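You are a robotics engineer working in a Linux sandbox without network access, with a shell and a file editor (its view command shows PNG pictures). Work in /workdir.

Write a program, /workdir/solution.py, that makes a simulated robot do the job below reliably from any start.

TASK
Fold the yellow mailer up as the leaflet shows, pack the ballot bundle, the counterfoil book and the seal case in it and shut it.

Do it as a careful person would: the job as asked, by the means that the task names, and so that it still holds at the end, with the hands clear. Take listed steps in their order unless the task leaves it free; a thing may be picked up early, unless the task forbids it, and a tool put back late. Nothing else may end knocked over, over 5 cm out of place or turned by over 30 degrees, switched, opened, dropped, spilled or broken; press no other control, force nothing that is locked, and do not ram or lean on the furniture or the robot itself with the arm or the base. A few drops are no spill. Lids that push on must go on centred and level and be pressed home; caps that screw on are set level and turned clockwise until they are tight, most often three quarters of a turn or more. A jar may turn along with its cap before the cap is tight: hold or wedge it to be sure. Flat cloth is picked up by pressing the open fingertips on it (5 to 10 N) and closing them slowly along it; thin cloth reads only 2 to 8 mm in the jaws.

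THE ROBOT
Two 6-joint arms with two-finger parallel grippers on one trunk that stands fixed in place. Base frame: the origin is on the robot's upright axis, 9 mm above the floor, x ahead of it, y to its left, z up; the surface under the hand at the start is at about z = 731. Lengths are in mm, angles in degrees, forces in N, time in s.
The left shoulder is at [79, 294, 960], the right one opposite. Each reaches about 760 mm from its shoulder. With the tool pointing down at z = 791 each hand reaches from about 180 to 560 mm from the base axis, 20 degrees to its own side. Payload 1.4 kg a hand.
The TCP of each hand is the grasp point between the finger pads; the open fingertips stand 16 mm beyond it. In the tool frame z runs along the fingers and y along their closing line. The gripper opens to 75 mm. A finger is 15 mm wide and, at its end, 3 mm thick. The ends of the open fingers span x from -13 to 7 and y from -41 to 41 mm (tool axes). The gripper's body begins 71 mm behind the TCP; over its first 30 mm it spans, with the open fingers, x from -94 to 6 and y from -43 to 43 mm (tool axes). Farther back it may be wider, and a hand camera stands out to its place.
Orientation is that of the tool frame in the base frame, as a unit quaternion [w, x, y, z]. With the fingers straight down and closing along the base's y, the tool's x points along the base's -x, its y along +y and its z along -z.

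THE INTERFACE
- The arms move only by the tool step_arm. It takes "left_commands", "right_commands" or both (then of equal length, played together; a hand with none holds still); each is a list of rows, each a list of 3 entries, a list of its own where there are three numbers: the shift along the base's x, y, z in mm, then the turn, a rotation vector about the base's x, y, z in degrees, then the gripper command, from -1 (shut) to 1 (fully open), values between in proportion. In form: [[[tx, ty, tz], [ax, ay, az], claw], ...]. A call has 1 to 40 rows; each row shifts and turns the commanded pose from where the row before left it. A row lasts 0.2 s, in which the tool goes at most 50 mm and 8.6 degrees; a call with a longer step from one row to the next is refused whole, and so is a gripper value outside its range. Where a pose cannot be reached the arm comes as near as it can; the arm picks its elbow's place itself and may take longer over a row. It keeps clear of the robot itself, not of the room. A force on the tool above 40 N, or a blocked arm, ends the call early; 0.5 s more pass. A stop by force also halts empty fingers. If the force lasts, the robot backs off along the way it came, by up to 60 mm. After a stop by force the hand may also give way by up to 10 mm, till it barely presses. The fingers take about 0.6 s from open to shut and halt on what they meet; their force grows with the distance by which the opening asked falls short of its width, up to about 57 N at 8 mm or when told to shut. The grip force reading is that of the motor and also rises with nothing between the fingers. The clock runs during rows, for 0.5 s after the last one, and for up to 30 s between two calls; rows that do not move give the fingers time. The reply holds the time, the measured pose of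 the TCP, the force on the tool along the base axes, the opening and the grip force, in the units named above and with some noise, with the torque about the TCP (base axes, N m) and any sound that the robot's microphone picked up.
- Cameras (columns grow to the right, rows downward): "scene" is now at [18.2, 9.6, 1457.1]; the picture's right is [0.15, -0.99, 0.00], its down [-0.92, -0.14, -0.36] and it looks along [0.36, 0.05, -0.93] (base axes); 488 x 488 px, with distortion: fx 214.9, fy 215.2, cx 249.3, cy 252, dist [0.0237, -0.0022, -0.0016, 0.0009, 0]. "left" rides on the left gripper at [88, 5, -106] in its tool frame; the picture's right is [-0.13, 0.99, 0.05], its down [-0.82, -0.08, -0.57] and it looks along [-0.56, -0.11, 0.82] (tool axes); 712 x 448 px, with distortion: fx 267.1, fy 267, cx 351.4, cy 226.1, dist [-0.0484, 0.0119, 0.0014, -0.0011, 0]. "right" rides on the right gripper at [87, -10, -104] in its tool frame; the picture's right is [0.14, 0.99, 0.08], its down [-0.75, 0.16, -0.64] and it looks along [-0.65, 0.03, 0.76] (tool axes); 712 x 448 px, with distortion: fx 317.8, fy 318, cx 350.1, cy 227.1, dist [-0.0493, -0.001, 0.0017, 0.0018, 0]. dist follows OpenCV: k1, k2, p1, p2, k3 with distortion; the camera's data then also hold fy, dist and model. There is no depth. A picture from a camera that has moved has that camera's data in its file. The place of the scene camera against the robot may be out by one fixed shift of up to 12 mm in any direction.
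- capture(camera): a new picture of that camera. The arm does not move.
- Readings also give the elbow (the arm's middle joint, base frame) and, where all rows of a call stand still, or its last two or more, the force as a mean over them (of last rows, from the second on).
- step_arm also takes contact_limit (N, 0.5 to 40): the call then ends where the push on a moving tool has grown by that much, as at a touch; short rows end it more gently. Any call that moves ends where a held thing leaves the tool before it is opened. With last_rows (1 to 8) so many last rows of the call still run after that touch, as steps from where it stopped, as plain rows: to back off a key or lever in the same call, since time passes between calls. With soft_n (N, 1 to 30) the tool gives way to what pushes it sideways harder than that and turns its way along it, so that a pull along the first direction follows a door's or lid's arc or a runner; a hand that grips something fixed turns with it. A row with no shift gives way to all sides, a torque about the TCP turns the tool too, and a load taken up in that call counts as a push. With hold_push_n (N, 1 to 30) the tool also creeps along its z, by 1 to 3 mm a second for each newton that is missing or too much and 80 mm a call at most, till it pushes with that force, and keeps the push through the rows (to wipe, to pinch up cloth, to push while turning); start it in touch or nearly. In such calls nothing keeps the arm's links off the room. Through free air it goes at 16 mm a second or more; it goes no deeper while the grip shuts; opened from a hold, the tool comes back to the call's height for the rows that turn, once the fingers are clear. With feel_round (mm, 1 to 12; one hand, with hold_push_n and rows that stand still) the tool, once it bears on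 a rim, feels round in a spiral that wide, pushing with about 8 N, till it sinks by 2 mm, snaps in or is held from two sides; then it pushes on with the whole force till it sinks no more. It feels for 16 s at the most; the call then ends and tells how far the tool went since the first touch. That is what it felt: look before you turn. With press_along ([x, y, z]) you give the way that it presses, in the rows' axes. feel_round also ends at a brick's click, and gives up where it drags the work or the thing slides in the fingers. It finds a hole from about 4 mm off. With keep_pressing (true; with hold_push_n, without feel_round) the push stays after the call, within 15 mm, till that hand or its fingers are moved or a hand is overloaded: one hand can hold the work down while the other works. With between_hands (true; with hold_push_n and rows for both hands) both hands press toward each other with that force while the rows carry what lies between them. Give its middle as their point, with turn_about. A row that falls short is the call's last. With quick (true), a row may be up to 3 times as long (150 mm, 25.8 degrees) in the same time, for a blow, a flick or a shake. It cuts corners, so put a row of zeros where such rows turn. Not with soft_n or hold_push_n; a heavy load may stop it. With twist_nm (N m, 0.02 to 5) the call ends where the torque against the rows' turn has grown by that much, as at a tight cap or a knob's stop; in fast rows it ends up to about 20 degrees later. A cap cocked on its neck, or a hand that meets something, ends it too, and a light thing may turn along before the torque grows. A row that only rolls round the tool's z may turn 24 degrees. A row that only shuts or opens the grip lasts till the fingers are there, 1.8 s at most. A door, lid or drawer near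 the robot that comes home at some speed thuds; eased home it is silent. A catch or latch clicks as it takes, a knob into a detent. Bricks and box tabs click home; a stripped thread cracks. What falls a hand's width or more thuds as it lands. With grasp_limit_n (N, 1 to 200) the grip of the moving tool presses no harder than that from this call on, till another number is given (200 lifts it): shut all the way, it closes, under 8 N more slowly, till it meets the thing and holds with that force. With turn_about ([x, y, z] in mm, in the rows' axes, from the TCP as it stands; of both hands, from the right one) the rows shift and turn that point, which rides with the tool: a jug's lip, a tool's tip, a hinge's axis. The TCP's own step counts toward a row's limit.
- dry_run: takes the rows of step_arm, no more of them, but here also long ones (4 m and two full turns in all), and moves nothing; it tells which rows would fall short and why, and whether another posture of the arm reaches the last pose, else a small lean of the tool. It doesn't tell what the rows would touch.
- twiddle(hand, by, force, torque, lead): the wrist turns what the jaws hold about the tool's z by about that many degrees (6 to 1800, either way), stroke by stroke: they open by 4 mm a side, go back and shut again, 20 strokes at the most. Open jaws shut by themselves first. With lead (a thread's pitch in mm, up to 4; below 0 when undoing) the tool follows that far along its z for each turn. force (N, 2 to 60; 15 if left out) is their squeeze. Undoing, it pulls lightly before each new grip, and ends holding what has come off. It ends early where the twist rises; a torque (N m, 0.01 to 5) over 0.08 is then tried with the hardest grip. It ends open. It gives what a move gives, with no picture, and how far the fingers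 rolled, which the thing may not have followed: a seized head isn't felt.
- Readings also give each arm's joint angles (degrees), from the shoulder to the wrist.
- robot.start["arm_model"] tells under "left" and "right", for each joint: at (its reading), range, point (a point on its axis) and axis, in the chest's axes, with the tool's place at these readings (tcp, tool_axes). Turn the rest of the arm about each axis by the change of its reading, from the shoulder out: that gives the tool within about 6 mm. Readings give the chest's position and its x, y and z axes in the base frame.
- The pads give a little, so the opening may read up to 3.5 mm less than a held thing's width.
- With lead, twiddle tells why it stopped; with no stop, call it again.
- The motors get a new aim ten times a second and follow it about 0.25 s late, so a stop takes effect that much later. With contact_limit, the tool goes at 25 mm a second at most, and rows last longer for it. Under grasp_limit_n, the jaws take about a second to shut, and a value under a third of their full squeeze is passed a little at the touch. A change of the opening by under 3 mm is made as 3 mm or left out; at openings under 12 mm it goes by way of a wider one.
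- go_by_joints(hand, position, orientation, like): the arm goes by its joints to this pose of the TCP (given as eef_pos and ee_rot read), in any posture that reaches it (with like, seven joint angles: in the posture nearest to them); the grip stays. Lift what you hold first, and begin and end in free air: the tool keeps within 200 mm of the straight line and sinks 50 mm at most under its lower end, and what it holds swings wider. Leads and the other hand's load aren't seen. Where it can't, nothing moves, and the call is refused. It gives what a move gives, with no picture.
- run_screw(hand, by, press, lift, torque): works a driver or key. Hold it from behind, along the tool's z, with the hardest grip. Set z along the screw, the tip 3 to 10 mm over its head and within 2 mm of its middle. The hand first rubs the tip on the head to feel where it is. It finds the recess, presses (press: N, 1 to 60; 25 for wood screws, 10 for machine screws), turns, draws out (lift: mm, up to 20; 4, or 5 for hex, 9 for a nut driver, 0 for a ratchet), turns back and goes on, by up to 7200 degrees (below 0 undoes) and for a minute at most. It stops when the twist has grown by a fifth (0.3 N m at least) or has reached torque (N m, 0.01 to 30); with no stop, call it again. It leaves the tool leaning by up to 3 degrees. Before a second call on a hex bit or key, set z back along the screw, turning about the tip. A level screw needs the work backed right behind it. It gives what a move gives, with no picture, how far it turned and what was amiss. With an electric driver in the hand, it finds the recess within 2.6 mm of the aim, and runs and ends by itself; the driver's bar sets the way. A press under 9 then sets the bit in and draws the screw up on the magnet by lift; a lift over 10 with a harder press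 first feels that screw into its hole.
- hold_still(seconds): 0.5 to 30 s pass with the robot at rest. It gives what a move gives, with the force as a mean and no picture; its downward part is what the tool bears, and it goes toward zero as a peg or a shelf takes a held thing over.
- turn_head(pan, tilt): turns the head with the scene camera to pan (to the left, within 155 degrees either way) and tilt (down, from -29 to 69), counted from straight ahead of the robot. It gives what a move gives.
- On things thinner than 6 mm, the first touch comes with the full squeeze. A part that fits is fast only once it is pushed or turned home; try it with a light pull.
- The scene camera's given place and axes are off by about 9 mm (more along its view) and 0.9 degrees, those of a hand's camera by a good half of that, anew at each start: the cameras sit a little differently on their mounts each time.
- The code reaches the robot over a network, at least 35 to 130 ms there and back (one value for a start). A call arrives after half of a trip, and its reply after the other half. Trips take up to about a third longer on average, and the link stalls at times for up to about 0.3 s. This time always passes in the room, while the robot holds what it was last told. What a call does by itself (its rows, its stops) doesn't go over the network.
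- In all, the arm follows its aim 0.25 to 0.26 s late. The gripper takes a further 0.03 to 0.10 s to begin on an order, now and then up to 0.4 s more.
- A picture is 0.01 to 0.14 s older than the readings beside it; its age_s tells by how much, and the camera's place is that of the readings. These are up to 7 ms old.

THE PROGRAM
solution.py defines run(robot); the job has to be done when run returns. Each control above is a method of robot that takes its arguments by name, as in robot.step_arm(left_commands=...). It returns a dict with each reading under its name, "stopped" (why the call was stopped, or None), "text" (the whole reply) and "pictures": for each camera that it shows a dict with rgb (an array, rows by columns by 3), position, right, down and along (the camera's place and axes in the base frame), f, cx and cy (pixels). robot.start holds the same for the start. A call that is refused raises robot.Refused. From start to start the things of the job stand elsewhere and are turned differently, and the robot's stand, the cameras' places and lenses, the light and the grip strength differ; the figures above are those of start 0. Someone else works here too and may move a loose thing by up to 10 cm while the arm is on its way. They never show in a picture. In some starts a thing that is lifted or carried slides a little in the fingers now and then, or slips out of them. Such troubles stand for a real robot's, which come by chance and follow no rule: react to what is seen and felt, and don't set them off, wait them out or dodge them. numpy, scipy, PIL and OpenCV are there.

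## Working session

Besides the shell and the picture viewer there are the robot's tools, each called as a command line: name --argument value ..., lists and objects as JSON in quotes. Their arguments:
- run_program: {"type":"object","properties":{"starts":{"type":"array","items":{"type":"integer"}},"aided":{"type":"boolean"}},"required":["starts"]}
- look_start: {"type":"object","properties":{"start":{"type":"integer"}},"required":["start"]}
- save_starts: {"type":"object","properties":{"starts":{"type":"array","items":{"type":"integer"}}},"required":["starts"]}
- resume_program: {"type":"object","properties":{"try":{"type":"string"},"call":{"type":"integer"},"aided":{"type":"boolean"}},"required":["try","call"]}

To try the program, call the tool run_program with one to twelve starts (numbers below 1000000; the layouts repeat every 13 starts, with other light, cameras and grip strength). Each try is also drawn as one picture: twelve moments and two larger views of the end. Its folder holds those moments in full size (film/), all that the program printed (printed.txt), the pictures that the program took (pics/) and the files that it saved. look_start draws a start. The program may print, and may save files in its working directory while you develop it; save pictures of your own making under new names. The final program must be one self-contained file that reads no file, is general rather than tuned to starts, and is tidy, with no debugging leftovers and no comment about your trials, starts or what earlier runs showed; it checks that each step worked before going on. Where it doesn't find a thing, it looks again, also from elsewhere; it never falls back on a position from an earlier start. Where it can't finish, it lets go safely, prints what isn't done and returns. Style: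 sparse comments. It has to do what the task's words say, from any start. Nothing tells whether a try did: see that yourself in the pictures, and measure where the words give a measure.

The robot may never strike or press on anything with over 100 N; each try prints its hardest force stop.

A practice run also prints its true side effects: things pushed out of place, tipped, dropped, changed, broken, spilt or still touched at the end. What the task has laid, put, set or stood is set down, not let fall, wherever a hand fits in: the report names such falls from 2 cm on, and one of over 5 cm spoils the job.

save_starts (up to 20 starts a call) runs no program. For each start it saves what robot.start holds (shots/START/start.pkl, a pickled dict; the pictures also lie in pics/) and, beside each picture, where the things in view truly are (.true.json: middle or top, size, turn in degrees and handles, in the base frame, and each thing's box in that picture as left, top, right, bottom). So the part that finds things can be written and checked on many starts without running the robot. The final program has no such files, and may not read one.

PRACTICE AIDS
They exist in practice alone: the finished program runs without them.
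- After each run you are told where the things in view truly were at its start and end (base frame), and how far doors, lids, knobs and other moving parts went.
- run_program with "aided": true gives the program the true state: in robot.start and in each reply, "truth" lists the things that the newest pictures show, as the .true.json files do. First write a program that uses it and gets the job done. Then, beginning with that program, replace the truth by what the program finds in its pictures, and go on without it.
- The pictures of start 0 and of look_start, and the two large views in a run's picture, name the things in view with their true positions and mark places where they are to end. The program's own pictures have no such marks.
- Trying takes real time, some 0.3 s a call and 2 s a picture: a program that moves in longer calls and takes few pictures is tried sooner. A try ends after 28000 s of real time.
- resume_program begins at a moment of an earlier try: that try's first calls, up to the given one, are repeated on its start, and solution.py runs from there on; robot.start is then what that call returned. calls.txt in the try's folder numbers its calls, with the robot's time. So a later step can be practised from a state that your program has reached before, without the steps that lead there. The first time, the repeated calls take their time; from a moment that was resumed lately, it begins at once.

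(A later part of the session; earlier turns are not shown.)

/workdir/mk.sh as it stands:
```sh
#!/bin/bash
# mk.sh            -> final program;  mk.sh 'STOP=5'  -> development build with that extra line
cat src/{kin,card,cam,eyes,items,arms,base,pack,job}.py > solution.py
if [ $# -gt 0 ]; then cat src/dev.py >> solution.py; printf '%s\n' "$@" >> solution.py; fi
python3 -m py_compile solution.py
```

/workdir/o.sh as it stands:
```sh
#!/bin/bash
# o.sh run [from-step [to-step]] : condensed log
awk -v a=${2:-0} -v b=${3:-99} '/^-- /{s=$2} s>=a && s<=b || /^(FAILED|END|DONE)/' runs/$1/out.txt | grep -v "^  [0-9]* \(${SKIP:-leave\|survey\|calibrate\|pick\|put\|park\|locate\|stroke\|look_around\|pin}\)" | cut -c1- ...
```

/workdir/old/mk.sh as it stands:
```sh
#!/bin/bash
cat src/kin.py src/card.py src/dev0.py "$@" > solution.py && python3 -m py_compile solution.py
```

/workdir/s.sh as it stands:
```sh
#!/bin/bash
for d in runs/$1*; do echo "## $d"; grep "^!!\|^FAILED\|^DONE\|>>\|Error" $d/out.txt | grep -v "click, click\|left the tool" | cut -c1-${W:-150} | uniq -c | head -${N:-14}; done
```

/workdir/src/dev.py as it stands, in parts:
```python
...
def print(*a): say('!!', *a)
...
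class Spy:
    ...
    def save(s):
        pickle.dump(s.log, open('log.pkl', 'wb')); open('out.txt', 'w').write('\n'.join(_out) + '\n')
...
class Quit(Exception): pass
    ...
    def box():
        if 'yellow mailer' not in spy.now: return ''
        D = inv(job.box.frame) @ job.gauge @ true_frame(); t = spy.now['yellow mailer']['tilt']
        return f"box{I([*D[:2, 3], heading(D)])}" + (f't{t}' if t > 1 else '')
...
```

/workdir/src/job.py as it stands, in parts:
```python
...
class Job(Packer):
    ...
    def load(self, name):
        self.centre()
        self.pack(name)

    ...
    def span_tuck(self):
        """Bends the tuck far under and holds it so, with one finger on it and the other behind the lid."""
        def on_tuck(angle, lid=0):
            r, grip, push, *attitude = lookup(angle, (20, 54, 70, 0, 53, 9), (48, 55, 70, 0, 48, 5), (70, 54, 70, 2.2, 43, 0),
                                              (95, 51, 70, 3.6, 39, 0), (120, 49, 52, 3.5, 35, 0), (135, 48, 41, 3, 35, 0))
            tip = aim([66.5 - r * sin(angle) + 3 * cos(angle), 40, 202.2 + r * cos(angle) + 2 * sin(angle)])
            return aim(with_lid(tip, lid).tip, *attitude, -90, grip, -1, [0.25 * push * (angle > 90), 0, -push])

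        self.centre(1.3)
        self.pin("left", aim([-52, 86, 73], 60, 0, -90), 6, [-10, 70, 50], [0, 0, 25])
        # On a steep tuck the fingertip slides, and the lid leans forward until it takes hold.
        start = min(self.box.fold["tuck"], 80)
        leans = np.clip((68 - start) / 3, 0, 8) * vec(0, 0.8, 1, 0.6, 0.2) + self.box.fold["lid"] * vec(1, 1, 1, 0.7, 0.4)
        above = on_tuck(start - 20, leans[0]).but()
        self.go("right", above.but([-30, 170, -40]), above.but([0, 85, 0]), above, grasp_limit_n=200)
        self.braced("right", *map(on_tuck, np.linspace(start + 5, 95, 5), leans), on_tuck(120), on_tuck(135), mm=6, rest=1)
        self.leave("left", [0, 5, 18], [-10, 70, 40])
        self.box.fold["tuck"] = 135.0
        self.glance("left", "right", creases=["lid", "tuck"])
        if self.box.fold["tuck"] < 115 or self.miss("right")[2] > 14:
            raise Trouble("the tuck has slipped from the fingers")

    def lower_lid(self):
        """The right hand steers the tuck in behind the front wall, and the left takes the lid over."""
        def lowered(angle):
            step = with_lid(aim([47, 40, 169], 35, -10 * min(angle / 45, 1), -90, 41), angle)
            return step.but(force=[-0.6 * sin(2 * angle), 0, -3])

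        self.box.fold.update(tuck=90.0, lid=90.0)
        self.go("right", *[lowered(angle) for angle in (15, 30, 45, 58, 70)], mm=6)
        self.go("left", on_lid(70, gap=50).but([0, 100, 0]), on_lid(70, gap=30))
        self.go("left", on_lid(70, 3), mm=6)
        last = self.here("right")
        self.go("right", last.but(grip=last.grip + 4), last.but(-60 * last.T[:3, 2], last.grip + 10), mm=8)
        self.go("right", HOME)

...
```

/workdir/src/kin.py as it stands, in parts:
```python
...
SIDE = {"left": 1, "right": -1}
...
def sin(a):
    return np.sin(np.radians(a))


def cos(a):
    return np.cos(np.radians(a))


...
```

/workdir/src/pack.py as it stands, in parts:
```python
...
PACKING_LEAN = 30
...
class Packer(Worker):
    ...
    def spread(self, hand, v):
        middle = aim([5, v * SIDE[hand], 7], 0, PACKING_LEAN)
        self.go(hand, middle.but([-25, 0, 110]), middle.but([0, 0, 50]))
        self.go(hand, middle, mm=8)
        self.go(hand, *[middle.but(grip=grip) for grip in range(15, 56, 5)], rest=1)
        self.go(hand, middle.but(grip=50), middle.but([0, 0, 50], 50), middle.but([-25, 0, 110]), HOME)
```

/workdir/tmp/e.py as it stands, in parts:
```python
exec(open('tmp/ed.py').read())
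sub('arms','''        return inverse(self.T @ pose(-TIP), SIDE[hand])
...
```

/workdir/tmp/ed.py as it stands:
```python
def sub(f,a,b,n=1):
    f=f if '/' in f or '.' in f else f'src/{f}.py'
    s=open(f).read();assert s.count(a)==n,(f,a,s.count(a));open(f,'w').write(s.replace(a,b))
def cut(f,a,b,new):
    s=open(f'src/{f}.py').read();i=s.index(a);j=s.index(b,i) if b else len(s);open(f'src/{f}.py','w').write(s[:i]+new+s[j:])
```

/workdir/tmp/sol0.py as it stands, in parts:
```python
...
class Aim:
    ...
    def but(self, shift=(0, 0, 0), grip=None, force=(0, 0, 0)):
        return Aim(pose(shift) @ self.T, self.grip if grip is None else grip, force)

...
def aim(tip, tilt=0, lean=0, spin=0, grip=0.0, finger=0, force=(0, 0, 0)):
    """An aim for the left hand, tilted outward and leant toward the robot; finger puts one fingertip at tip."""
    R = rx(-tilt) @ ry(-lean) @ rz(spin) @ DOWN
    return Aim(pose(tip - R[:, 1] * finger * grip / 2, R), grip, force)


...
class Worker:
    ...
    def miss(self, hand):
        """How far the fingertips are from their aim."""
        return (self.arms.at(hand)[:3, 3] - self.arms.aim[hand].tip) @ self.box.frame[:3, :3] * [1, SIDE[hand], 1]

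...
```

run_program --starts '[27,30,61,28,42,44]' --aided true

```text
start 27: the program ran to its end; ended at 927 s after 464 calls; force stops 0; side effects: none; picture: runs/088_start27/film.png
truly, at the start (base frame, mm): yellow mailer middle [393.0, -127.0, 736.0], turned -87.0 degrees; ballot bundle middle [598.0, 215.0, 743.0], turned 31.0 degrees; yellow mailer inside top [397.0, -127.0, 738.0], turned -87.0 degrees; counterfoil book middle [619.0, 84.0, 743.0], turned -165.0 degrees; seal case middle [498.0, -422.0, 743.0], turned -43.0 degrees; yellow mailer right front ear middle [298.0, -267.0, 736.0], turned to -0.0 degrees (shut 90.0, open 0.0); yellow mailer right outer wall middle [400.0, -272.0, 736.0], turned to -0.0 degrees (shut 90.0, open 0.0); yellow mailer front wall middle [290.0, -132.0, 736.0], turned to 0.0 degrees (shut 90.0, open 0.0); yellow mailer right wall top middle [402.0, -312.0, 736.0], turned to 0.0 degrees (shut 90.0, open 0.0); yellow mailer right inner wall middle [404.0, -351.0, 736.0], turned to 0.0 degrees (shut 90.0, open 0.0); yellow mailer right back ear middle [501.0, -257.0, 736.0], turned to 0.0 degrees (shut 90.0, open 0.0); yellow mailer back wall middle [496.0, -122.0, 736.0], turned to -0.0 degrees (shut 90.0, open 0.0); yellow mailer left front ear middle [285.0, 3.0, 736.0], turned to -0.0 degrees (shut 90.0, open 0.0); yellow mailer left outer wall middle [386.0, 18.0, 736.0], turned to 0.0 degrees (shut 90.0, open 0.0); yellow mailer right lid wing middle [604.0, -242.0, 736.0], turned to 0.0 degrees (shut 90.0, open 0.0); yellow mailer left wall top middle [384.0, 58.0, 736.0], turned to 0.0 degrees (shut 90.0, open 0.0)
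truly, at the end (base frame, mm): yellow mailer middle [408.0, -3.0, 736.0], turned -87.0 degrees; yellow mailer right wall top middle [415.0, -108.0, 809.0], turned to 88.9 degrees (shut 90.0, open 0.0); yellow mailer left wall top middle [402.0, 102.0, 809.0], turned to 86.0 degrees (shut 90.0, open 0.0); yellow mailer left front ear middle [366.0, 100.0, 772.0], turned to 89.6 degrees (shut 90.0, open 0.0); yellow mailer right outer wall middle [415.0, -111.0, 773.0], turned to 89.6 degrees (shut 90.0, open 0.0); yellow mailer left outer wall middle [402.0, 105.0, 773.0], turned to 89.6 degrees (shut 90.0, open 0.0); yellow mailer right inner wall middle [414.0, -104.0, 773.0], turned to 90.5 degrees (shut 90.0, open 0.0); yellow mailer right lid wing middle [415.0, -98.0, 779.0], turned to 93.6 degrees (shut 90.0, open 0.0); yellow mailer left inner wall middle [402.0, 98.0, 774.0], turned to 93.4 degrees (shut 90.0, open 0.0); yellow mailer left lid wing middle [403.0, 92.0, 779.0], turned to 93.5 degrees (shut 90.0, open 0.0); yellow mailer lid middle [409.0, -3.0, 807.0], turned to 91.0 degrees (shut 90.0, open 0.0); yellow mailer front wall middle [342.0, -7.0, 772.0], turned to 89.3 degrees (shut 90.0, open 0.0); yellow mailer tuck flap middle [345.0, -7.0, 771.0], turned to 88.7 degrees (shut 90.0, open 0.0)
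truly, parts that move: yellow mailer right front ear turns from 90 (shut) to 0 (open) degrees: -0 at the start, -72.4 to 172 on the way, 89.6 at the end; yellow mailer right outer wall turns from 90 (shut) to 0 (open) degrees: -0 at the start, -0 to 90.3 on the way, 89.6 at the end; yellow mailer front wall turns from 90 (shut) to 0 (open) degrees: 0 at the start, 0 to 159.7 on the way, 89.3 at the end; yellow mailer right wall top turns from 90 (shut) to 0 (open) degrees: 0 at the start, -0.3 to 96 on the way, 88.9 at the end; yellow mailer right inner wall turns from 90 (shut) to 0 (open) degrees: 0 at the start, 0 to 102.8 on the way, 90.5 at the end; yellow mailer right back ear turns from 90 (shut) to 0 (open) degrees: 0 at the start, -30 to 166.6 on the way, 89.6 at the end; yellow mailer back wall turns from 90 (shut) to 0 (open) degrees: -0 at the start, -0.9 to 149.5 on the way, 91 at the end; yellow mailer left front ear turns from 90 (shut) to 0 (open) degrees: -0 at the start, -72.4 to 172 on the way, 89.6 at the end

start 30: the program ran to its end; ended at 1028 s after 518 calls; force stops 0; side effects: none; picture: runs/088_start30/film.png
truly, at the start (base frame, mm): yellow mailer middle [328.0, 6.0, 735.0], turned -83.0 degrees; ballot bundle middle [310.0, 371.0, 742.0], turned 10.0 degrees; yellow mailer inside top [332.0, 6.0, 737.0], turned -83.0 degrees; counterfoil book middle [461.0, -370.0, 742.0], turned 94.0 degrees; seal case middle [419.0, 287.0, 742.0], turned 99.0 degrees; yellow mailer left wall top middle [306.0, 190.0, 735.0], turned to 0.0 degrees (shut 90.0, open 0.0); yellow mailer right outer wall middle [345.0, -138.0, 735.0], turned to -0.0 degrees (shut 90.0, open 0.0); yellow mailer left inner wall middle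 [302.0, 229.0, 735.0], turned to 0.0 degrees (shut 90.0, open 0.0); yellow mailer left outer wall middle [311.0, 150.0, 735.0], turned to 0.0 degrees (shut 90.0, open 0.0); yellow mailer right wall top middle [350.0, -178.0, 735.0], turned to 0.0 degrees (shut 90.0, open 0.0); yellow mailer right front ear middle [243.0, -140.0, 735.0], turned to -0.0 degrees (shut 90.0, open 0.0); yellow mailer left back ear middle [413.0, 152.0, 735.0], turned to 0.0 degrees (shut 90.0, open 0.0); yellow mailer right inner wall middle [355.0, -217.0, 735.0], turned to 0.0 degrees (shut 90.0, open 0.0); yellow mailer right back ear middle [445.0, -116.0, 735.0], turned to 0.0 degrees (shut 90.0, open 0.0); yellow mailer front wall middle [226.0, -6.0, 735.0], turned to 0.0 degrees (shut 90.0, open 0.0); yellow mailer left front ear middle [211.0, 128.0, 735.0], turned to -0.0 degrees (shut 90.0, open 0.0)
truly, at the end (base frame, mm): yellow mailer middle [415.0, -1.0, 735.0], turned -87.0 degrees; yellow mailer left wall top middle [409.0, 104.0, 808.0], turned to 85.5 degrees (shut 90.0, open 0.0); yellow mailer right wall top middle [421.0, -106.0, 808.0], turned to 87.7 degrees (shut 90.0, open 0.0); yellow mailer right front ear middle [384.0, -108.0, 771.0], turned to 89.6 degrees (shut 90.0, open 0.0); yellow mailer left front ear middle [373.0, 102.0, 771.0], turned to 89.6 degrees (shut 90.0, open 0.0); yellow mailer left outer wall middle [409.0, 108.0, 772.0], turned to 89.6 degrees (shut 90.0, open 0.0); yellow mailer right outer wall middle [421.0, -109.0, 772.0], turned to 89.6 degrees (shut 90.0, open 0.0); yellow mailer left inner wall middle [409.0, 100.0, 773.0], turned to 93.9 degrees (shut 90.0, open 0.0); yellow mailer left lid wing middle [410.0, 94.0, 778.0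], turned to 93.5 degrees (shut 90.0, open 0.0); yellow mailer right inner wall middle [420.0, -102.0, 772.0], turned to 91.7 degrees (shut 90.0, open 0.0); yellow mailer right lid wing middle [421.0, -96.0, 778.0], turned to 93.1 degrees (shut 90.0, open 0.0); yellow mailer lid middle [415.0, -1.0, 806.0], turned to 91.0 degrees (shut 90.0, open 0.0); yellow mailer front wall middle [348.0, -4.0, 771.0], turned to 89.3 degrees (shut 90.0, open 0.0); yellow mailer tuck flap middle [351.0, -4.0, 770.0], turned to 88.7 degrees (shut 90.0, open 0.0); yellow mailer back wall middle [481.0, 3.0, 772.0], turned to 91.0 degrees (shut 90.0, open 0.0); leaflet middle [762.0, -290.0, 866.0], turned -83.0 degrees
truly, parts that move: yellow mailer left wall top turns from 90 (shut) to 0 (open) degrees: 0 at the start, -0.1 to 87.2 on the way, 85.5 at the end; yellow mailer right outer wall turns from 90 (shut) to 0 (open) degrees: -0 at the start, -0 to 90.3 on the way, 89.6 at the end; yellow mailer left inner wall turns from 90 (shut) to 0 (open) degrees: 0 at the start, 0 to 110.5 on the way, 93.9 at the end; yellow mailer left outer wall turns from 90 (shut) to 0 (open) degrees: 0 at the start, 0 to 90.4 on the way, 89.6 at the end; yellow mailer right wall top turns from 90 (shut) to 0 (open) degrees: 0 at the start, -0.3 to 94.6 on the way, 87.7 at the end; yellow mailer right front ear turns from 90 (shut) to 0 (open) degrees: -0 at the start, -73.6 to 172 on the way, 89.6 at the end; yellow mailer left back ear turns from 90 (shut) to 0 (open) degrees: 0 at the start, -30.4 to 157.1 on the way, 89.6 at the end; yellow mailer right inner wall turns from 90 (shut) to 0 (open) degrees: 0 at the start, 0 to 110.5 on the way, 91.7 at the end

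start 61: the program ran to its end; ended at 1151 s after 648 calls; force stops 1, the hardest at 40 N; side effects: none; picture: runs/088_start61/film.png
truly, at the start (base frame, mm): yellow mailer middle [422.0, -108.0, 738.0], turned 27.0 degrees; ballot bundle middle [462.0, 487.0, 745.0], turned -72.0 degrees; yellow mailer inside top [420.0, -105.0, 740.0], turned 27.0 degrees; counterfoil book middle [482.0, -340.0, 745.0], turned -23.0 degrees; seal case middle [609.0, 348.0, 745.0], turned -116.0 degrees; yellow mailer tuck flap middle [287.0, 162.0, 738.0], turned to -0.0 degrees (shut 90.0, open 0.0); yellow mailer right lid wing middle [442.0, 131.0, 738.0], turned to 0.0 degrees (shut 90.0, open 0.0); yellow mailer lid middle [330.0, 75.0, 738.0], turned to -0.0 degrees (shut 90.0, open 0.0); yellow mailer right back ear middle [497.0, 43.0, 738.0], turned to 0.0 degrees (shut 90.0, open 0.0); yellow mailer back wall middle [376.0, -16.0, 738.0], turned to -0.0 degrees (shut 90.0, open 0.0); yellow mailer left back ear middle [255.0, -77.0, 738.0], turned to 0.0 degrees (shut 90.0, open 0.0); yellow mailer left outer wall middle [292.0, -173.0, 738.0], turned to -0.0 degrees (shut 90.0, open 0.0); yellow mailer left wall top middle [256.0, -191.0, 738.0], turned to 0.0 degrees (shut 90.0, open 0.0); yellow mailer left lid wing middle [219.0, 20.0, 738.0], turned to 0.0 degrees (shut 90.0, open 0.0); yellow mailer left inner wall middle [221.0, -208.0, 738.0], turned to 0.0 degrees (shut 90.0, open 0.0); yellow mailer left front ear middle [346.0, -259.0, 738.0], turned to -0.0 degrees (shut 90.0, open 0.0)
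truly, at the end (base frame, mm): yellow mailer middle [412.0, -6.0, 738.0], turned -87.0 degrees; yellow mailer left wall top middle [406.0, 99.0, 812.0], turned to 81.0 degrees (shut 90.0, open 0.0); yellow mailer right wall top middle [417.0, -111.0, 811.0], turned to 88.4 degrees (shut 90.0, open 0.0); yellow mailer right front ear middle [381.0, -113.0, 774.0], turned to 89.6 degrees (shut 90.0, open 0.0); yellow mailer left front ear middle [369.0, 97.0, 774.0], turned to 89.6 degrees (shut 90.0, open 0.0); yellow mailer left outer wall middle [406.0, 102.0, 775.0], turned to 89.7 degrees (shut 90.0, open 0.0); yellow mailer right outer wall middle [418.0, -114.0, 775.0], turned to 89.6 degrees (shut 90.0, open 0.0); yellow mailer left inner wall middle [406.0, 95.0, 776.0], turned to 98.3 degrees (shut 90.0, open 0.0); yellow mailer right inner wall middle [417.0, -107.0, 775.0], turned to 91.0 degrees (shut 90.0, open 0.0); yellow mailer right lid wing middle [418.0, -102.0, 781.0], turned to 91.2 degrees (shut 90.0, open 0.0); yellow mailer front wall middle [345.0, -10.0, 774.0], turned to 89.3 degrees (shut 90.0, open 0.0); yellow mailer lid middle [412.0, -6.0, 809.0], turned to 91.0 degrees (shut 90.0, open 0.0); yellow mailer tuck flap middle [348.0, -10.0, 773.0], turned to 88.7 degrees (shut 90.0, open 0.0); leaflet middle [782.0, -374.0, 869.0], turned -96.0 degrees
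truly, parts that move: yellow mailer tuck flap turns from 90 (shut) to 0 (open) degrees: -0 at the start, -1.3 to 141.5 on the way, 88.7 at the end; yellow mailer right lid wing turns from 90 (shut) to 0 (open) degrees: 0 at the start, 0 to 168.4 on the way, 91.2 at the end; yellow mailer lid turns from 90 (shut) to 0 (open) degrees: -0 at the start, -14.3 to 91 on the way, 91 at the end; yellow mailer right back ear turns from 90 (shut) to 0 (open) degrees: 0 at the start, -28.3 to 163 on the way, 89.6 at the end; yellow mailer back wall turns from 90 (shut) to 0 (open) degrees: -0 at the start, -0.8 to 149.1 on the way, 91 at the end; yellow mailer left back ear turns from 90 (shut) to 0 (open) degrees: 0 at the start, -28.3 to 164.1 on the way, 89.6 at the end; yellow mailer left outer wall turns from 90 (shut) to 0 (open) degrees: -0 at the start, -0 to 90.4 on the way, 89.7 at the end; yellow mailer left wall top turns from 90 (shut) to 0 (open) degrees: 0 at the start, -0.2 to 83.8 on the way, 81 at the end

start 28: the program ran to its end; ended at 988 s after 516 calls; force stops 0; side effects: none; picture: runs/088_start28/film.png
truly, at the start (base frame, mm): yellow mailer middle [405.0, 147.0, 739.0], turned -83.0 degrees; ballot bundle middle [606.0, 421.0, 745.0], turned 79.0 degrees; yellow mailer inside top [409.0, 148.0, 740.0], turned -83.0 degrees; counterfoil book middle [472.0, -287.0, 745.0], turned -18.0 degrees; seal case middle [417.0, 557.0, 745.0], turned -45.0 degrees; yellow mailer left inner wall middle [379.0, 370.0, 739.0], turned to 0.0 degrees (shut 90.0, open 0.0); yellow mailer right front ear middle [319.0, 2.0, 739.0], turned to -0.0 degrees (shut 90.0, open 0.0); yellow mailer left wall top middle [384.0, 331.0,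 739.0], turned to 0.0 degrees (shut 90.0, open 0.0); yellow mailer left outer wall middle [388.0, 291.0, 739.0], turned to 0.0 degrees (shut 90.0, open 0.0); yellow mailer front wall middle [303.0, 136.0, 739.0], turned to 0.0 degrees (shut 90.0, open 0.0); yellow mailer left front ear middle [288.0, 270.0, 739.0], turned to -0.0 degrees (shut 90.0, open 0.0); yellow mailer right outer wall middle [422.0, 3.0, 739.0], turned to -0.0 degrees (shut 90.0, open 0.0); yellow mailer left back ear middle [490.0, 293.0, 739.0], turned to 0.0 degrees (shut 90.0, open 0.0); yellow mailer right wall top middle [426.0, -36.0, 739.0], turned to 0.0 degrees (shut 90.0, open 0.0); yellow mailer right inner wall middle [431.0, -75.0, 739.0], turned to 0.0 degrees (shut 90.0, open 0.0); yellow mailer right back ear middle [521.0, 25.0, 739.0], turned to 0.0 degrees (shut 90.0, open 0.0)
truly, at the end (base frame, mm): yellow mailer middle [404.0, -2.0, 739.0], turned -87.0 degrees; yellow mailer right wall top middle [410.0, -107.0, 812.0], turned to 84.1 degrees (shut 90.0, open 0.0); yellow mailer left wall top middle [398.0, 103.0, 813.0], turned to 80.4 degrees (shut 90.0, open 0.0); yellow mailer right front ear middle [373.0, -109.0, 774.0], turned to 89.6 degrees (shut 90.0, open 0.0); yellow mailer left front ear middle [361.0, 101.0, 774.0], turned to 89.6 degrees (shut 90.0, open 0.0); yellow mailer right outer wall middle [410.0, -111.0, 776.0], turned to 89.7 degrees (shut 90.0, open 0.0); yellow mailer left outer wall middle [398.0, 106.0, 776.0], turned to 89.7 degrees (shut 90.0, open 0.0); yellow mailer right inner wall middle [410.0, -103.0, 777.0], turned to 95.3 degrees (shut 90.0, open 0.0); yellow mailer right lid wing middle [410.0, -98.0, 782.0], turned to 92.6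 degrees (shut 90.0, open 0.0); yellow mailer left inner wall middle [398.0, 99.0, 777.0], turned to 98.9 degrees (shut 90.0, open 0.0); yellow mailer front wall middle [337.0, -6.0, 775.0], turned to 89.3 degrees (shut 90.0, open 0.0); yellow mailer lid middle [404.0, -2.0, 810.0], turned to 91.0 degrees (shut 90.0, open 0.0); yellow mailer tuck flap middle [340.0, -6.0, 774.0], turned to 88.7 degrees (shut 90.0, open 0.0)
truly, parts that move: yellow mailer left inner wall turns from 90 (shut) to 0 (open) degrees: 0 at the start, 0 to 111.6 on the way, 98.9 at the end; yellow mailer right front ear turns from 90 (shut) to 0 (open) degrees: -0 at the start, -73.9 to 172 on the way, 89.6 at the end; yellow mailer left wall top turns from 90 (shut) to 0 (open) degrees: 0 at the start, -0.1 to 82.4 on the way, 80.4 at the end; yellow mailer left outer wall turns from 90 (shut) to 0 (open) degrees: 0 at the start, 0 to 90.4 on the way, 89.7 at the end; yellow mailer front wall turns from 90 (shut) to 0 (open) degrees: 0 at the start, 0 to 160.2 on the way, 89.3 at the end; yellow mailer left front ear turns from 90 (shut) to 0 (open) degrees: -0 at the start, -73.9 to 172 on the way, 89.6 at the end; yellow mailer right outer wall turns from 90 (shut) to 0 (open) degrees: -0 at the start, -0 to 90.4 on the way, 89.7 at the end; yellow mailer left back ear turns from 90 (shut) to 0 (open) degrees: 0 at the start, -29.8 to 158.1 on the way, 89.6 at the end

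start 42: the program ran to its end; ended at 931 s after 487 calls; force stops 0; side effects: none; picture: runs/088_start42/film.png
truly, at the start (base frame, mm): yellow mailer middle [409.0, -86.0, 744.0], turned -80.0 degrees; ballot bundle middle [350.0, 406.0, 750.0], turned 54.0 degrees; yellow mailer inside top [413.0, -85.0, 745.0], turned -80.0 degrees; counterfoil book middle [287.0, -505.0, 750.0], turned 94.0 degrees; seal case middle [588.0, 281.0, 750.0], turned 7.0 degrees; yellow mailer right front ear middle [332.0, -236.0, 744.0], turned to -0.0 degrees (shut 90.0, open 0.0); yellow mailer right outer wall middle [433.0, -229.0, 744.0], turned to -0.0 degrees (shut 90.0, open 0.0); yellow mailer right wall top middle [440.0, -268.0, 744.0], turned to 0.0 degrees (shut 90.0, open 0.0); yellow mailer front wall middle [308.0, -103.0, 744.0], turned to 0.0 degrees (shut 90.0, open 0.0); yellow mailer right inner wall middle [447.0, -307.0, 744.0], turned to 0.0 degrees (shut 90.0, open 0.0); yellow mailer right back ear middle [532.0, -202.0, 744.0], turned to 0.0 degrees (shut 90.0, open 0.0); yellow mailer back wall middle [511.0, -68.0, 744.0], turned to -0.0 degrees (shut 90.0, open 0.0); yellow mailer left front ear middle [286.0, 30.0, 744.0], turned to -0.0 degrees (shut 90.0, open 0.0); yellow mailer right lid wing middle [632.0, -174.0, 744.0], turned to 0.0 degrees (shut 90.0, open 0.0); yellow mailer left outer wall middle [384.0, 57.0, 744.0], turned to 0.0 degrees (shut 90.0, open 0.0); yellow mailer lid middle [610.0, -51.0, 744.0], turned to -0.0 degrees (shut 90.0, open 0.0)
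truly, at the end (base frame, mm): yellow mailer middle [402.0, 1.0, 744.0], turned -86.0 degrees; ballot bundle middle [414.0, 64.0, 753.0], turned -2.0 degrees; counterfoil book middle [423.0, -50.0, 753.0], turned -170.0 degrees; seal case middle [415.0, 2.0, 753.0], turned 6.0 degrees; yellow mailer left wall top middle [394.0, 106.0, 818.0], turned to 78.8 degrees (shut 90.0, open 0.0); yellow mailer right wall top middle [410.0, -104.0, 817.0], turned to 85.1 degrees (shut 90.0, open 0.0); yellow mailer right front ear middle [374.0, -107.0, 779.0], turned to 89.6 degrees (shut 90.0, open 0.0); yellow mailer left lid wing middle [389.0, 96.0, 809.0], turned to 93.5 degrees (shut 90.0, open 0.0); yellow mailer right lid wing middle [404.0, -95.0, 809.0], turned to 92.4 degrees (shut 90.0, open 0.0); yellow mailer left front ear middle [358.0, 103.0, 779.0], turned to 89.6 degrees (shut 90.0, open 0.0); yellow mailer left outer wall middle [394.0, 109.0, 781.0], turned to 89.7 degrees (shut 90.0, open 0.0); yellow mailer right outer wall middle [411.0, -107.0, 781.0], turned to 89.6 degrees (shut 90.0, open 0.0); yellow mailer left inner wall middle [394.0, 102.0, 782.0], turned to 100.6 degrees (shut 90.0, open 0.0); yellow mailer right inner wall middle [410.0, -100.0, 781.0], turned to 94.3 degrees (shut 90.0, open 0.0); yellow mailer tuck flap middle [341.0, -4.0, 820.0], turned to 102.2 degrees (shut 90.0, open 0.0); yellow mailer lid middle [405.0, 1.0, 835.0], turned to 72.6 degrees (shut 90.0, open 0.0)
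truly, parts that move: yellow mailer right front ear turns from 90 (shut) to 0 (open) degrees: -0 at the start, -73.2 to 172 on the way, 89.6 at the end; yellow mailer right outer wall turns from 90 (shut) to 0 (open) degrees: -0 at the start, -0 to 90.4 on the way, 89.6 at the end; yellow mailer right wall top turns from 90 (shut) to 0 (open) degrees: 0 at the start, -0.3 to 95 on the way, 85.1 at the end; yellow mailer front wall turns from 90 (shut) to 0 (open) degrees: 0 at the start, 0 to 160 on the way, 89.4 at the end; yellow mailer right inner wall turns from 90 (shut) to 0 (open) degrees: 0 at the start, 0 to 109.4 on the way, 94.3 at the end; yellow mailer right back ear turns from 90 (shut) to 0 (open) degrees: 0 at the start, -29.1 to 166.2 on the way, 89.6 at the end; yellow mailer back wall turns from 90 (shut) to 0 (open) degrees: -0 at the start, -0.9 to 149.3 on the way, 91 at the end; yellow mailer left front ear turns from 90 (shut) to 0 (open) degrees: -0 at the start, -73.2 to 171.9 on the way, 89.6 at the end

start 44: the program ran to its end; ended at 998 s after 517 calls; force stops 0; side effects: none; picture: runs/088_start44/film.png
truly, at the start (base frame, mm): yellow mailer middle [403.0, -46.0, 750.0], turned -87.0 degrees; ballot bundle middle [501.0, 243.0, 757.0], turned -57.0 degrees; yellow mailer inside top [407.0, -45.0, 752.0], turned -87.0 degrees; counterfoil book middle [681.0, 256.0, 757.0], turned 109.0 degrees; seal case middle [340.0, -484.0, 757.0], turned 71.0 degrees; yellow mailer right front ear middle [308.0, -186.0, 750.0], turned to -0.0 degrees (shut 90.0, open 0.0); yellow mailer front wall middle [300.0, -51.0, 750.0], turned to 0.0 degrees (shut 90.0, open 0.0); yellow mailer right outer wall middle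 [410.0, -190.0, 750.0], turned to 0.0 degrees (shut 90.0, open 0.0); yellow mailer right wall top middle [412.0, -230.0, 750.0], turned to 0.0 degrees (shut 90.0, open 0.0); yellow mailer left front ear middle [295.0, 84.0, 750.0], turned to -0.0 degrees (shut 90.0, open 0.0); yellow mailer right inner wall middle [414.0, -270.0, 750.0], turned to 0.0 degrees (shut 90.0, open 0.0); yellow mailer right back ear middle [511.0, -175.0, 750.0], turned to 0.0 degrees (shut 90.0, open 0.0); yellow mailer left outer wall middle [396.0, 99.0, 750.0], turned to 0.0 degrees (shut 90.0, open 0.0); yellow mailer back wall middle [506.0, -40.0, 750.0], turned to -0.0 degrees (shut 90.0, open 0.0); yellow mailer left wall top middle [394.0, 139.0, 750.0], turned to 0.0 degrees (shut 90.0, open 0.0); yellow mailer left inner wall middle [392.0, 178.0, 750.0], turned to 0.0 degrees (shut 90.0, open 0.0)
truly, at the end (base frame, mm): yellow mailer middle [415.0, 4.0, 750.0], turned -89.0 degrees; ballot bundle middle [428.0, 58.0, 760.0], turned -5.0 degrees; yellow mailer inside top [419.0, 4.0, 752.0], turned -89.0 degrees; counterfoil book middle [433.0, -54.0, 760.0], turned -171.0 degrees; seal case middle [420.0, -1.0, 760.0], turned -177.0 degrees; yellow mailer right wall top middle [418.0, -101.0, 823.0], turned to 84.3 degrees (shut 90.0, open 0.0); yellow mailer left wall top middle [412.0, 109.0, 824.0], turned to 83.8 degrees (shut 90.0, open 0.0); yellow mailer right front ear middle [382.0, -102.0, 785.0], turned to 89.6 degrees (shut 90.0, open 0.0); yellow mailer right outer wall middle [418.0, -104.0, 787.0], turned to 89.7 degrees (shut 90.0, open 0.0); yellow mailer left outer wall middle [412.0, 113.0, 787.0], turned to 89.7 degrees (shut 90.0, open 0.0); yellow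 mailer right lid wing middle [454.0, -89.0, 888.0], turned to 96.0 degrees (shut 90.0, open 0.0); yellow mailer left lid wing middle [450.0, 100.0, 888.0], turned to 93.5 degrees (shut 90.0, open 0.0); yellow mailer right inner wall middle [418.0, -97.0, 788.0], turned to 95.1 degrees (shut 90.0, open 0.0); yellow mailer left inner wall middle [413.0, 106.0, 788.0], turned to 95.6 degrees (shut 90.0, open 0.0); yellow mailer front wall middle [349.0, 3.0, 786.0], turned to 90.1 degrees (shut 90.0, open 0.0); yellow mailer tuck flap middle [446.0, 5.0, 964.0], turned to 68.5 degrees (shut 90.0, open 0.0)
truly, parts that move: yellow mailer right front ear turns from 90 (shut) to 0 (open) degrees: -0 at the start, -73.5 to 172 on the way, 89.6 at the end; yellow mailer front wall turns from 90 (shut) to 0 (open) degrees: 0 at the start, 0 to 160.1 on the way, 90.1 at the end; yellow mailer right outer wall turns from 90 (shut) to 0 (open) degrees: 0 at the start, 0 to 90.3 on the way, 89.7 at the end; yellow mailer right wall top turns from 90 (shut) to 0 (open) degrees: 0 at the start, -0.3 to 95.6 on the way, 84.3 at the end; yellow mailer left front ear turns from 90 (shut) to 0 (open) degrees: -0 at the start, -73.5 to 171.9 on the way, 89.6 at the end; yellow mailer right inner wall turns from 90 (shut) to 0 (open) degrees: 0 at the start, 0 to 109.4 on the way, 95.1 at the end; yellow mailer right back ear turns from 90 (shut) to 0 (open) degrees: 0 at the start, -29 to 166 on the way, 89.6 at the end; yellow mailer left outer wall turns from 90 (shut) to 0 (open) degrees: 0 at the start, 0 to 90.4 on the way, 89.7 at the end
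```

```bash
cd /workdir; ./s.sh 088 | cut -c1-160 | head -50
```

```text
## runs/088_start27
      1 DONE
## runs/088_start28
      1 !! put the ballot bundle aside: the ballot bundle has moved
      1 DONE
## runs/088_start30
      1 DONE
## runs/088_start42
      2 !! shut the lid: the lid has sprung half open
      1 FAILED 19 shut the lid could not shut the lid
## runs/088_start44
      1 !! pack the ballot bundle: the ballot bundle is not in the hand
      3 !! shut the lid: the tuck has slipped from the fingers
      1 FAILED 19 shut the lid could not shut the lid
## runs/088_start61
      1   >> 158 ['stopped in row 21 (right hand): the force on the tool passed its limit at 40 N (the readings are from after the stop); the commanded pose i
      1 !! slide the mailer: stopped in row 21 (right hand): the force on the tool passed its limit at 40 N (the readings are from after the stop); the comman
      1 !! pack the counterfoil book: the counterfoil book is not in the hand
      1 DONE
```

```bash
cd /workdir && for s in 42 44 28; do SKIP='survey\|let_go\|leave\|stroke\|tow\|clamp' W=170 ./o.sh 088_start$s 19 19 | head -24; done; grep -B4 -A2 '>> 158' runs/088_start61/out.txt | cut -c1-170
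```

```text
-- 19 shut the lid
  448 pin l[-52 86 82]e[-1 1 -1]F[0 1 1]g0 box[-1 0 0] 
  449 pin l[-52 86 73]e[-4 1 0]F[-1 2 9]g0 box[-1 0 0] 
 * 450 see 1.00 [411 -2 -1] box[-2 2 1] lt=90/79 li=90/101 rt=90/85 ri=90/94
  451 span_tuck r[83 44 256]e[0 0 -3]F[-3 0 0]g70 box[-2 2 1] 
  452 span_tuck r[51 40 170]e[-4 2 1]F[-2 0 5]g41 l[-53 87 73]e[-4 0 0]F[0 1 8]g0 box[-2 2 1] lid=3 tuck=137
 * 455 see 0.93 [411 2 0] box[-2 -2 0] lid=3/3 tuck=137/137 lt=90/79 rt=90/85 ri=90/94
  456 lower_lid r[-31 40 87]e[1 2 -4]F[-1 1 6]g41 box[-8 -1 1] lid=69 tuck=142
  457 lower_lid l[-3 45 130]e[-1 0 0]F[-2 1 0]g0 box[-8 -1 1] 
  458 lower_lid l[-13 45 104]e[-2 5 -2]F[1 2 5]g0 box[-8 -1 1] 
  459 lower_lid r[-72 74 114]e[3 -1 2]F[2 -1 -2]g50 box[-4 -4 4] tuck=103
  460 lower_lid r[-67 251 130]e[-1 -1 -1]F[-2 -1 -2]g0 box[-4 -4 4] 
  462 shut l[-19 45 75]e[3 2 12]F[0 5 17]g0 box[-4 -4 4] lid=82 tuck=97
  463 shut l[-19 45 143]e[1 -2 2]F[-1 1 0]g0 box[-4 -4 4] lid=73 tuck=102
 * 467 see 0.91 [407 -2 4] box[-1 0 0] lid=74/73 tuck=83/102 lt=90/79 li=90/101 rt=90/85 ri=90/94
!! shut the lid: the lid has sprung half open
 * 477 see 0.91 [407 -2 4] box[0 0 0] lid=74/73 tuck=83/102 lt=90/79 li=90/101 rt=90/85 ri=90/94
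!! shut the lid: the lid has sprung half open
 * 487 see 0.91 [407 -2 4] box[0 0 0] lid=74/73 tuck=83/102 lt=90/79 li=90/101 rt=90/85 ri=90/94
FAILED 19 shut the lid could not shut the lid
END f=89 b=91 lid=73 tuck=102 lfe=90 lbe=90 lo=90 lt=79 li=101 lw=94 rfe=90 rbe=90 ro=90 rt=85 ri=94 rw=92 wall 1340
-- 19 shut the lid
  464 pin l[-52 86 82]e[-2 1 0]F[0 1 2]g0 box[0 0 0] 
  465 pin l[-52 86 73]e[-4 1 -1]F[-2 2 9]g0 box[0 0 0] 
 * 466 see 0.99 [411 -2 1] box[0 1 0] lt=90/84 li=90/96 rt=90/84
  467 span_tuck r[81 44 256]e[-3 -1 0]F[-5 1 -1]g70 box[0 1 0] 
  468 span_tuck r[51 40 170]e[-14 0 10]F[-1 2 12]g41 l[-52 87 73]e[-4 0 -1]F[0 1 6]g0 box[1 1 0] lid=8 tuck=114
 * 471 see 0.96 [415 1 2] box[-3 -2 -1] lid=7/9 tuck=114/114 lt=90/84 rt=90/84 ri=90/95
!! shut the lid: the tuck has slipped from the fingers
 * 481 see 0.98 [412 -2 1] box[0 0 0] lid=2/2 tuck=70/68 lt=90/84 li=90/96 rt=90/84 ri=90/95
  482 pin l[-52 86 82]e[0 -1 0]F[1 1 2]g0 box[0 0 0] 
  483 pin l[-52 86 73]e[-2 0 -2]F[-1 1 8]g0 box[0 0 0] 
 * 484 see 0.98 [412 -3 1] box[0 1 0] lt=90/84 li=90/96 rt=90/84
  485 span_tuck r[56 42 239]e[-1 1 -1]F[-3 0 -2]g70 box[0 1 0] 
  486 span_tuck r[51 40 170]e[-14 2 11]F[-2 1 11]g42 l[-53 87 73]e[-3 -1 -2]F[-1 0 8]g0 box[0 1 0] lid=9 tuck=114
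 * 489 see 0.97 [415 1 1] box[-3 -3 -1] lid=7/9 tuck=114/114 lt=90/84 rt=90/84 ri=90/95
!! shut the lid: the tuck has slipped from the fingers
 * 499 see 0.98 [412 -2 1] box[0 0 -1] lid=2/2 tuck=71/68 lt=90/84 li=90/96 rt=90/84 ri=90/95
  500 pin l[-52 86 82]e[0 0 -2]F[0 0 1]g0 box[0 0 -1] 
  501 pin l[-52 86 73]e[-1 0 -2]F[-1 0 8]g0 box[0 0 -1] 
 * 502 see 0.98 [412 -3 1] box[0 1 0] lt=90/84 li=90/96 rt=90/84
  503 span_tuck r[55 42 239]e[-2 0 -3]F[-3 1 -2]g70 box[0 1 0] 
  504 span_tuck r[51 40 170]e[-14 1 10]F[-1 2 11]g42 l[-53 87 73]e[-1 0 -2]F[0 -2 7]g0 box[1 2 1] lid=9 tuck=114
 * 507 see 0.97 [416 1 2] box[-3 -2 0] lid=8/9 tuck=114/114 lt=90/84 rt=90/84 ri=90/95
!! shut the lid: the tuck has slipped from the fingers
-- 19 shut the lid
  496 pin l[-52 86 82]e[-2 -1 0]F[0 0 2]g0 box[0 1 0] 
  497 pin l[-52 86 73]e[-3 0 1]F[0 3 11]g0 box[0 1 0] 
 * 498 see 0.99 [409 -1 0] box[-1 2 1] lt=90/80 li=90/99 rt=90/84
  499 span_tuck r[81 44 256]e[-1 2 -2]F[-4 1 -1]g70 box[-1 2 1] 
  500 span_tuck r[51 40 170]e[-6 1 -1]F[-1 1 4]g41 l[-53 87 73]e[-3 0 0]F[0 1 9]g0 box[-1 2 1] tuck=133
 * 503 see 0.90 [410 0 1] box[-1 1 0] lid=2/2 tuck=133/133 lt=90/80 rt=90/84 ri=90/95
  504 lower_lid r[-31 40 87]e[-3 1 -3]F[-2 1 7]g41 box[-6 1 1] lid=69 tuck=138
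  505 lower_lid l[-3 45 130]e[-2 0 -1]F[-2 1 0]g0 box[-6 1 1] 
  506 lower_lid l[-13 45 104]e[-2 4 -2]F[1 1 5]g0 box[-6 1 1] 
  507 lower_lid r[-72 74 114]e[0 -1 3]F[2 0 -2]g51 box[-2 0 3] tuck=103
  508 lower_lid r[-68 249 136]e[0 -1 -2]F[-2 -1 -1]g0 box[-2 0 3] 
  510 shut l[-19 45 75]e[2 3 -1]F[1 1 14]g0 box[-2 0 3] lid=91 tuck=89
  511 shut l[-19 45 143]e[0 0 3]F[0 1 -1]g0 box[-2 0 3] 
 * 515 see 0.99 [406 -1 3] box[1 1 0] lid=89/91 tuck=86/89 lt=90/80 li=90/99 rt=90/84 ri=90/95
== 19 call 516 t=988
DONE
END f=89 b=91 lid=91 tuck=89 lfe=90 lbe=90 lo=90 lt=80 li=99 lw=94 rfe=90 rbe=90 ro=90 rt=84 ri=95 rw=93 wall 1458
 * 154 see 0.46 [407 -14 34] box[6 -5 3]
 * 154 see 0.99 [415 -15 38] box[0 1 0]
  155 stroke l[-5 195 40]e[-1 2 -2]F[1 1 1]g0 r[-5 195 40]e[-1 -2 -1]F[0 0 0]g0 box[0 1 0] 
  157 stroke l[-5 195 1]e[0 8 -1]F[1 2 11]g0 r[-5 195 1]e[-5 -2 0]F[0 1 10]g0 box[0 1 0] 
  >> 158 ['stopped in row 21 (right hand): the force on the tool passed its limit at 40 N (the readings are from after the stop); the commanded pose is now the measured o
  158 stroke l[55 211 2]e[0 0 0]F[1 -1 -1]g0 r[-126 126 1]e[0 0 0]F[0 0 2]g0 box[-6 15 -18] 
!! slide the mailer: stopped in row 21 (right hand): the force on the tool passed its limit at 40 N (the readings are from after the stop); the commanded pose is now the 
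```

```bash
cd /workdir && ls runs/088_start42/pics | tail -12; ls runs/088_start44/pics | tail -22 | head -8; python3 - <<'E'
from PIL import Image
import glob
a=sorted(glob.glob('runs/088_start42/pics/*.png'))[-3:]
b=sorted(glob.glob('runs/088_start44/pics/*.png'))[-5:-3]
print(a,b)
ims=[Image.open(f) for f in a if 'scene' not in f]+[Image.open(f) for f in b]
W=Image.new('RGB',(1424,896))
for i,m in enumerate(ims): W.paste(m,((i%2)*712,(i//2)*448))
W.save('tmp/a.png')
E
```

```text
514_left.json
514_left.png
515_right.json
515_right.png
516_scene.json
516_scene.png
524_left.json
524_left.png
525_right.json
525_right.png
526_scene.json
526_scene.png
525_left.json
525_left.png
526_right.json
526_right.png
534_left.json
534_left.png
535_right.json
535_right.png
['runs/088_start42/pics/524_left.png', 'runs/088_start42/pics/525_right.png', 'runs/088_start42/pics/526_scene.png'] ['runs/088_start44/pics/543_left.png', 'runs/088_start44/pics/544_right.png']
```

View /workdir/tmp/a.png

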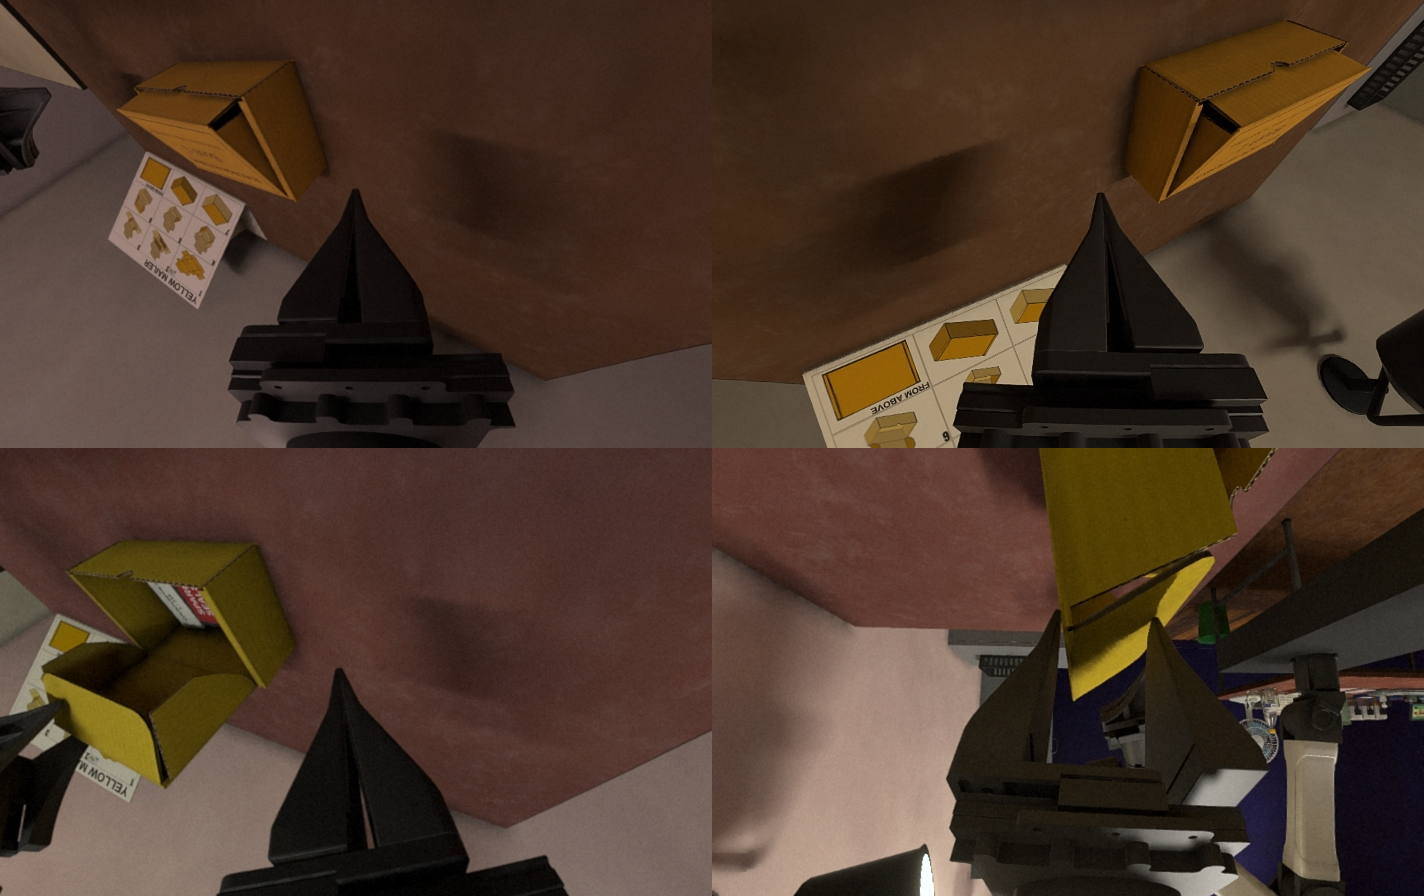

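```bash
cd /workdir && cat > tmp/pk.py <<'E'
import pickle,sys,numpy as np
for run in sys.argv[1:]:
    log=pickle.load(open(f'{run}/log.pkl','rb'));T={};last=None;print(run)
    for e in log:
        T.update({x['name']:x for x in e['reply'].get('truth',[])})
        if e.get('fn') in('spread','pack','fold_wing','span_tuck') and 'yellow mailer' in T:
            m=T['yellow mailer'];a=np.radians(m['yaw']+90);o=[]
            for n,(l,w) in (('ballot bundle',(90,54)),('counterfoil book',(90,46)),('seal case',(75,48))):
                if n not in T: continue
                d=np.array(T[n]['centre'])-m['centre'];u,v=d[0]*np.cos(a)+d[1]*np.sin(a),-d[0]*np.sin(a)+d[1]*np.cos(a)
                y=(T[n]['yaw']-m['yaw']-90+90)%180-90
                if abs(v)<100 and abs(u)<70 and d[2]<20: o.append(f"{n[0]} u{u:.0f} v{v:.0f} y{y:.0f} ext{abs(v)+w/2*np.cos(np.radians(y))+l/2*abs(np.sin(np.radians(y))):.0f}")
            if len(o)>1 and (e['fn'],len(o))!=last and (e['fn']!='pack' or len(o)==2) : print('  ',e['n'],e['fn'],' | '.join(o));last=(e['fn'],len(o))
E
python3 tmp/pk.py runs/088_start* runs/085_start{12,33} | grep -v 'span_tuck' | head -60
```

```text
runs/088_start27
   349 pack b u12 v37 y-2 ext65 | c u19 v-39 y-1 ext63
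   358 spread b u12 v37 y-2 ext65 | c u19 v-39 y-1 ext63
   368 pack b u15 v51 y-7 ext83 | c u17 v-60 y8 ext89
   387 fold_wing b u14 v52 y-7 ext84 | c u18 v-61 y9 ext91 | s u7 v-5 y1 ext30
runs/088_start28
   401 pack b u10 v40 y-1 ext68 | c u12 v-38 y0 ext61
   410 spread b u10 v40 y-1 ext68 | c u12 v-38 y0 ext61
   420 pack b u14 v58 y-8 ext91 | c u16 v-56 y8 ext85
   439 fold_wing b u13 v57 y-8 ext90 | c u16 v-59 y8 ext88 | s u10 v-5 y-1 ext30
runs/088_start30
   389 pack b u11 v36 y-1 ext64 | c u19 v-39 y-2 ext64
   398 spread b u11 v36 y-1 ext64 | c u19 v-39 y-2 ext64
   408 pack b u14 v55 y-7 ext87 | c u18 v-57 y6 ext85
   427 fold_wing b u14 v55 y-7 ext87 | c u17 v-60 y7 ext88 | s u11 v-6 y1 ext31
runs/088_start42
   353 pack b u14 v39 y0 ext66 | c u15 v-36 y1 ext60
   362 spread b u14 v39 y0 ext66 | c u15 v-36 y1 ext60
   372 pack b u16 v62 y-7 ext94 | c u17 v-51 y7 ext80
   391 fold_wing b u17 v62 y-7 ext94 | c u17 v-51 y6 ext79 | s u13 v0 y2 ext25
runs/088_start44
   384 pack b u11 v38 y-1 ext65 | c u14 v-39 y-2 ext64
   393 spread b u11 v38 y-1 ext65 | c u14 v-39 y-2 ext64
   403 pack b u14 v53 y-7 ext85 | c u16 v-58 y7 ext86
   422 fold_wing b u14 v54 y-7 ext86 | c u18 v-58 y8 ext87 | s u6 v-4 y1 ext29
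runs/088_start61
   533 pack b u5 v37 y0 ext64 | c u11 v-38 y0 ext61
   542 spread b u5 v37 y0 ext64 | c u11 v-38 y0 ext61
   552 pack b u9 v54 y-6 ext86 | c u15 v-61 y2 ext86
   571 fold_wing b u9 v55 y-6 ext87 | c u14 v-61 y2 ext86 | s u9 v-4 y-1 ext29
runs/085_start12
   422 pack b u11 v-37 y2 ext66 | c u8 v38 y0 ext61
   431 spread b u11 v-37 y2 ext66 | c u8 v38 y0 ext61
   441 pack b u13 v-53 y7 ext86 | c u10 v60 y-6 ext87
   460 fold_wing b u13 v-54 y6 ext86 | c u11 v60 y-6 ext88 | s u11 v4 y-1 ext29
runs/085_start33
   390 pack b u12 v-37 y0 ext64 | c u6 v39 y-1 ext63
   399 spread b u12 v-37 y0 ext64 | c u6 v39 y-1 ext63
   409 pack b u15 v-54 y6 ext85 | c u9 v60 y-6 ext87
   428 fold_wing b u15 v-54 y6 ext86 | c u9 v60 y-6 ext87 | s u9 v4 y-2 ext29
```

```bash
cd /workdir && cat > tmp/e1.py <<'E'
exec(open('tmp/ed.py').read())
sub('pack','middle = aim([5, v * SIDE[hand], 7], 0, PACKING_LEAN)','middle = aim([17, v * SIDE[hand], 7], 0, 35)')
sub('pack','middle.but([-25, 0, 110])','middle.but([-32, 0, 110])',2)
sub('job','if self.box.fold["tuck"] < 115 or self.miss("right")[2] > 14:','if self.box.fold["tuck"] < 109 or self.miss("right")[2] > 16:')
sub('job','aim([47, 40, 169], 35, -10','aim([47, 40, 169 + slid], 35, -10')
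sub('job','''        self.box.fold.update(tuck=90.0, lid=90.0)
''','''        slid = max(self.miss("right")[2], 0)
        self.box.fold.update(tuck=90.0, lid=90.0)
''')
E
python3 tmp/e1.py; ./mk.sh; python3 fake.py 'check(0,["spread"],card=True)'; ./mk.sh 'ONCE=3'; grep '== 14' runs/088_start42/out.txt; grep '== 18' runs/088_start44/out.txt
```

```text
== 14 call 358 t=658
== 18 call 463 t=893
```

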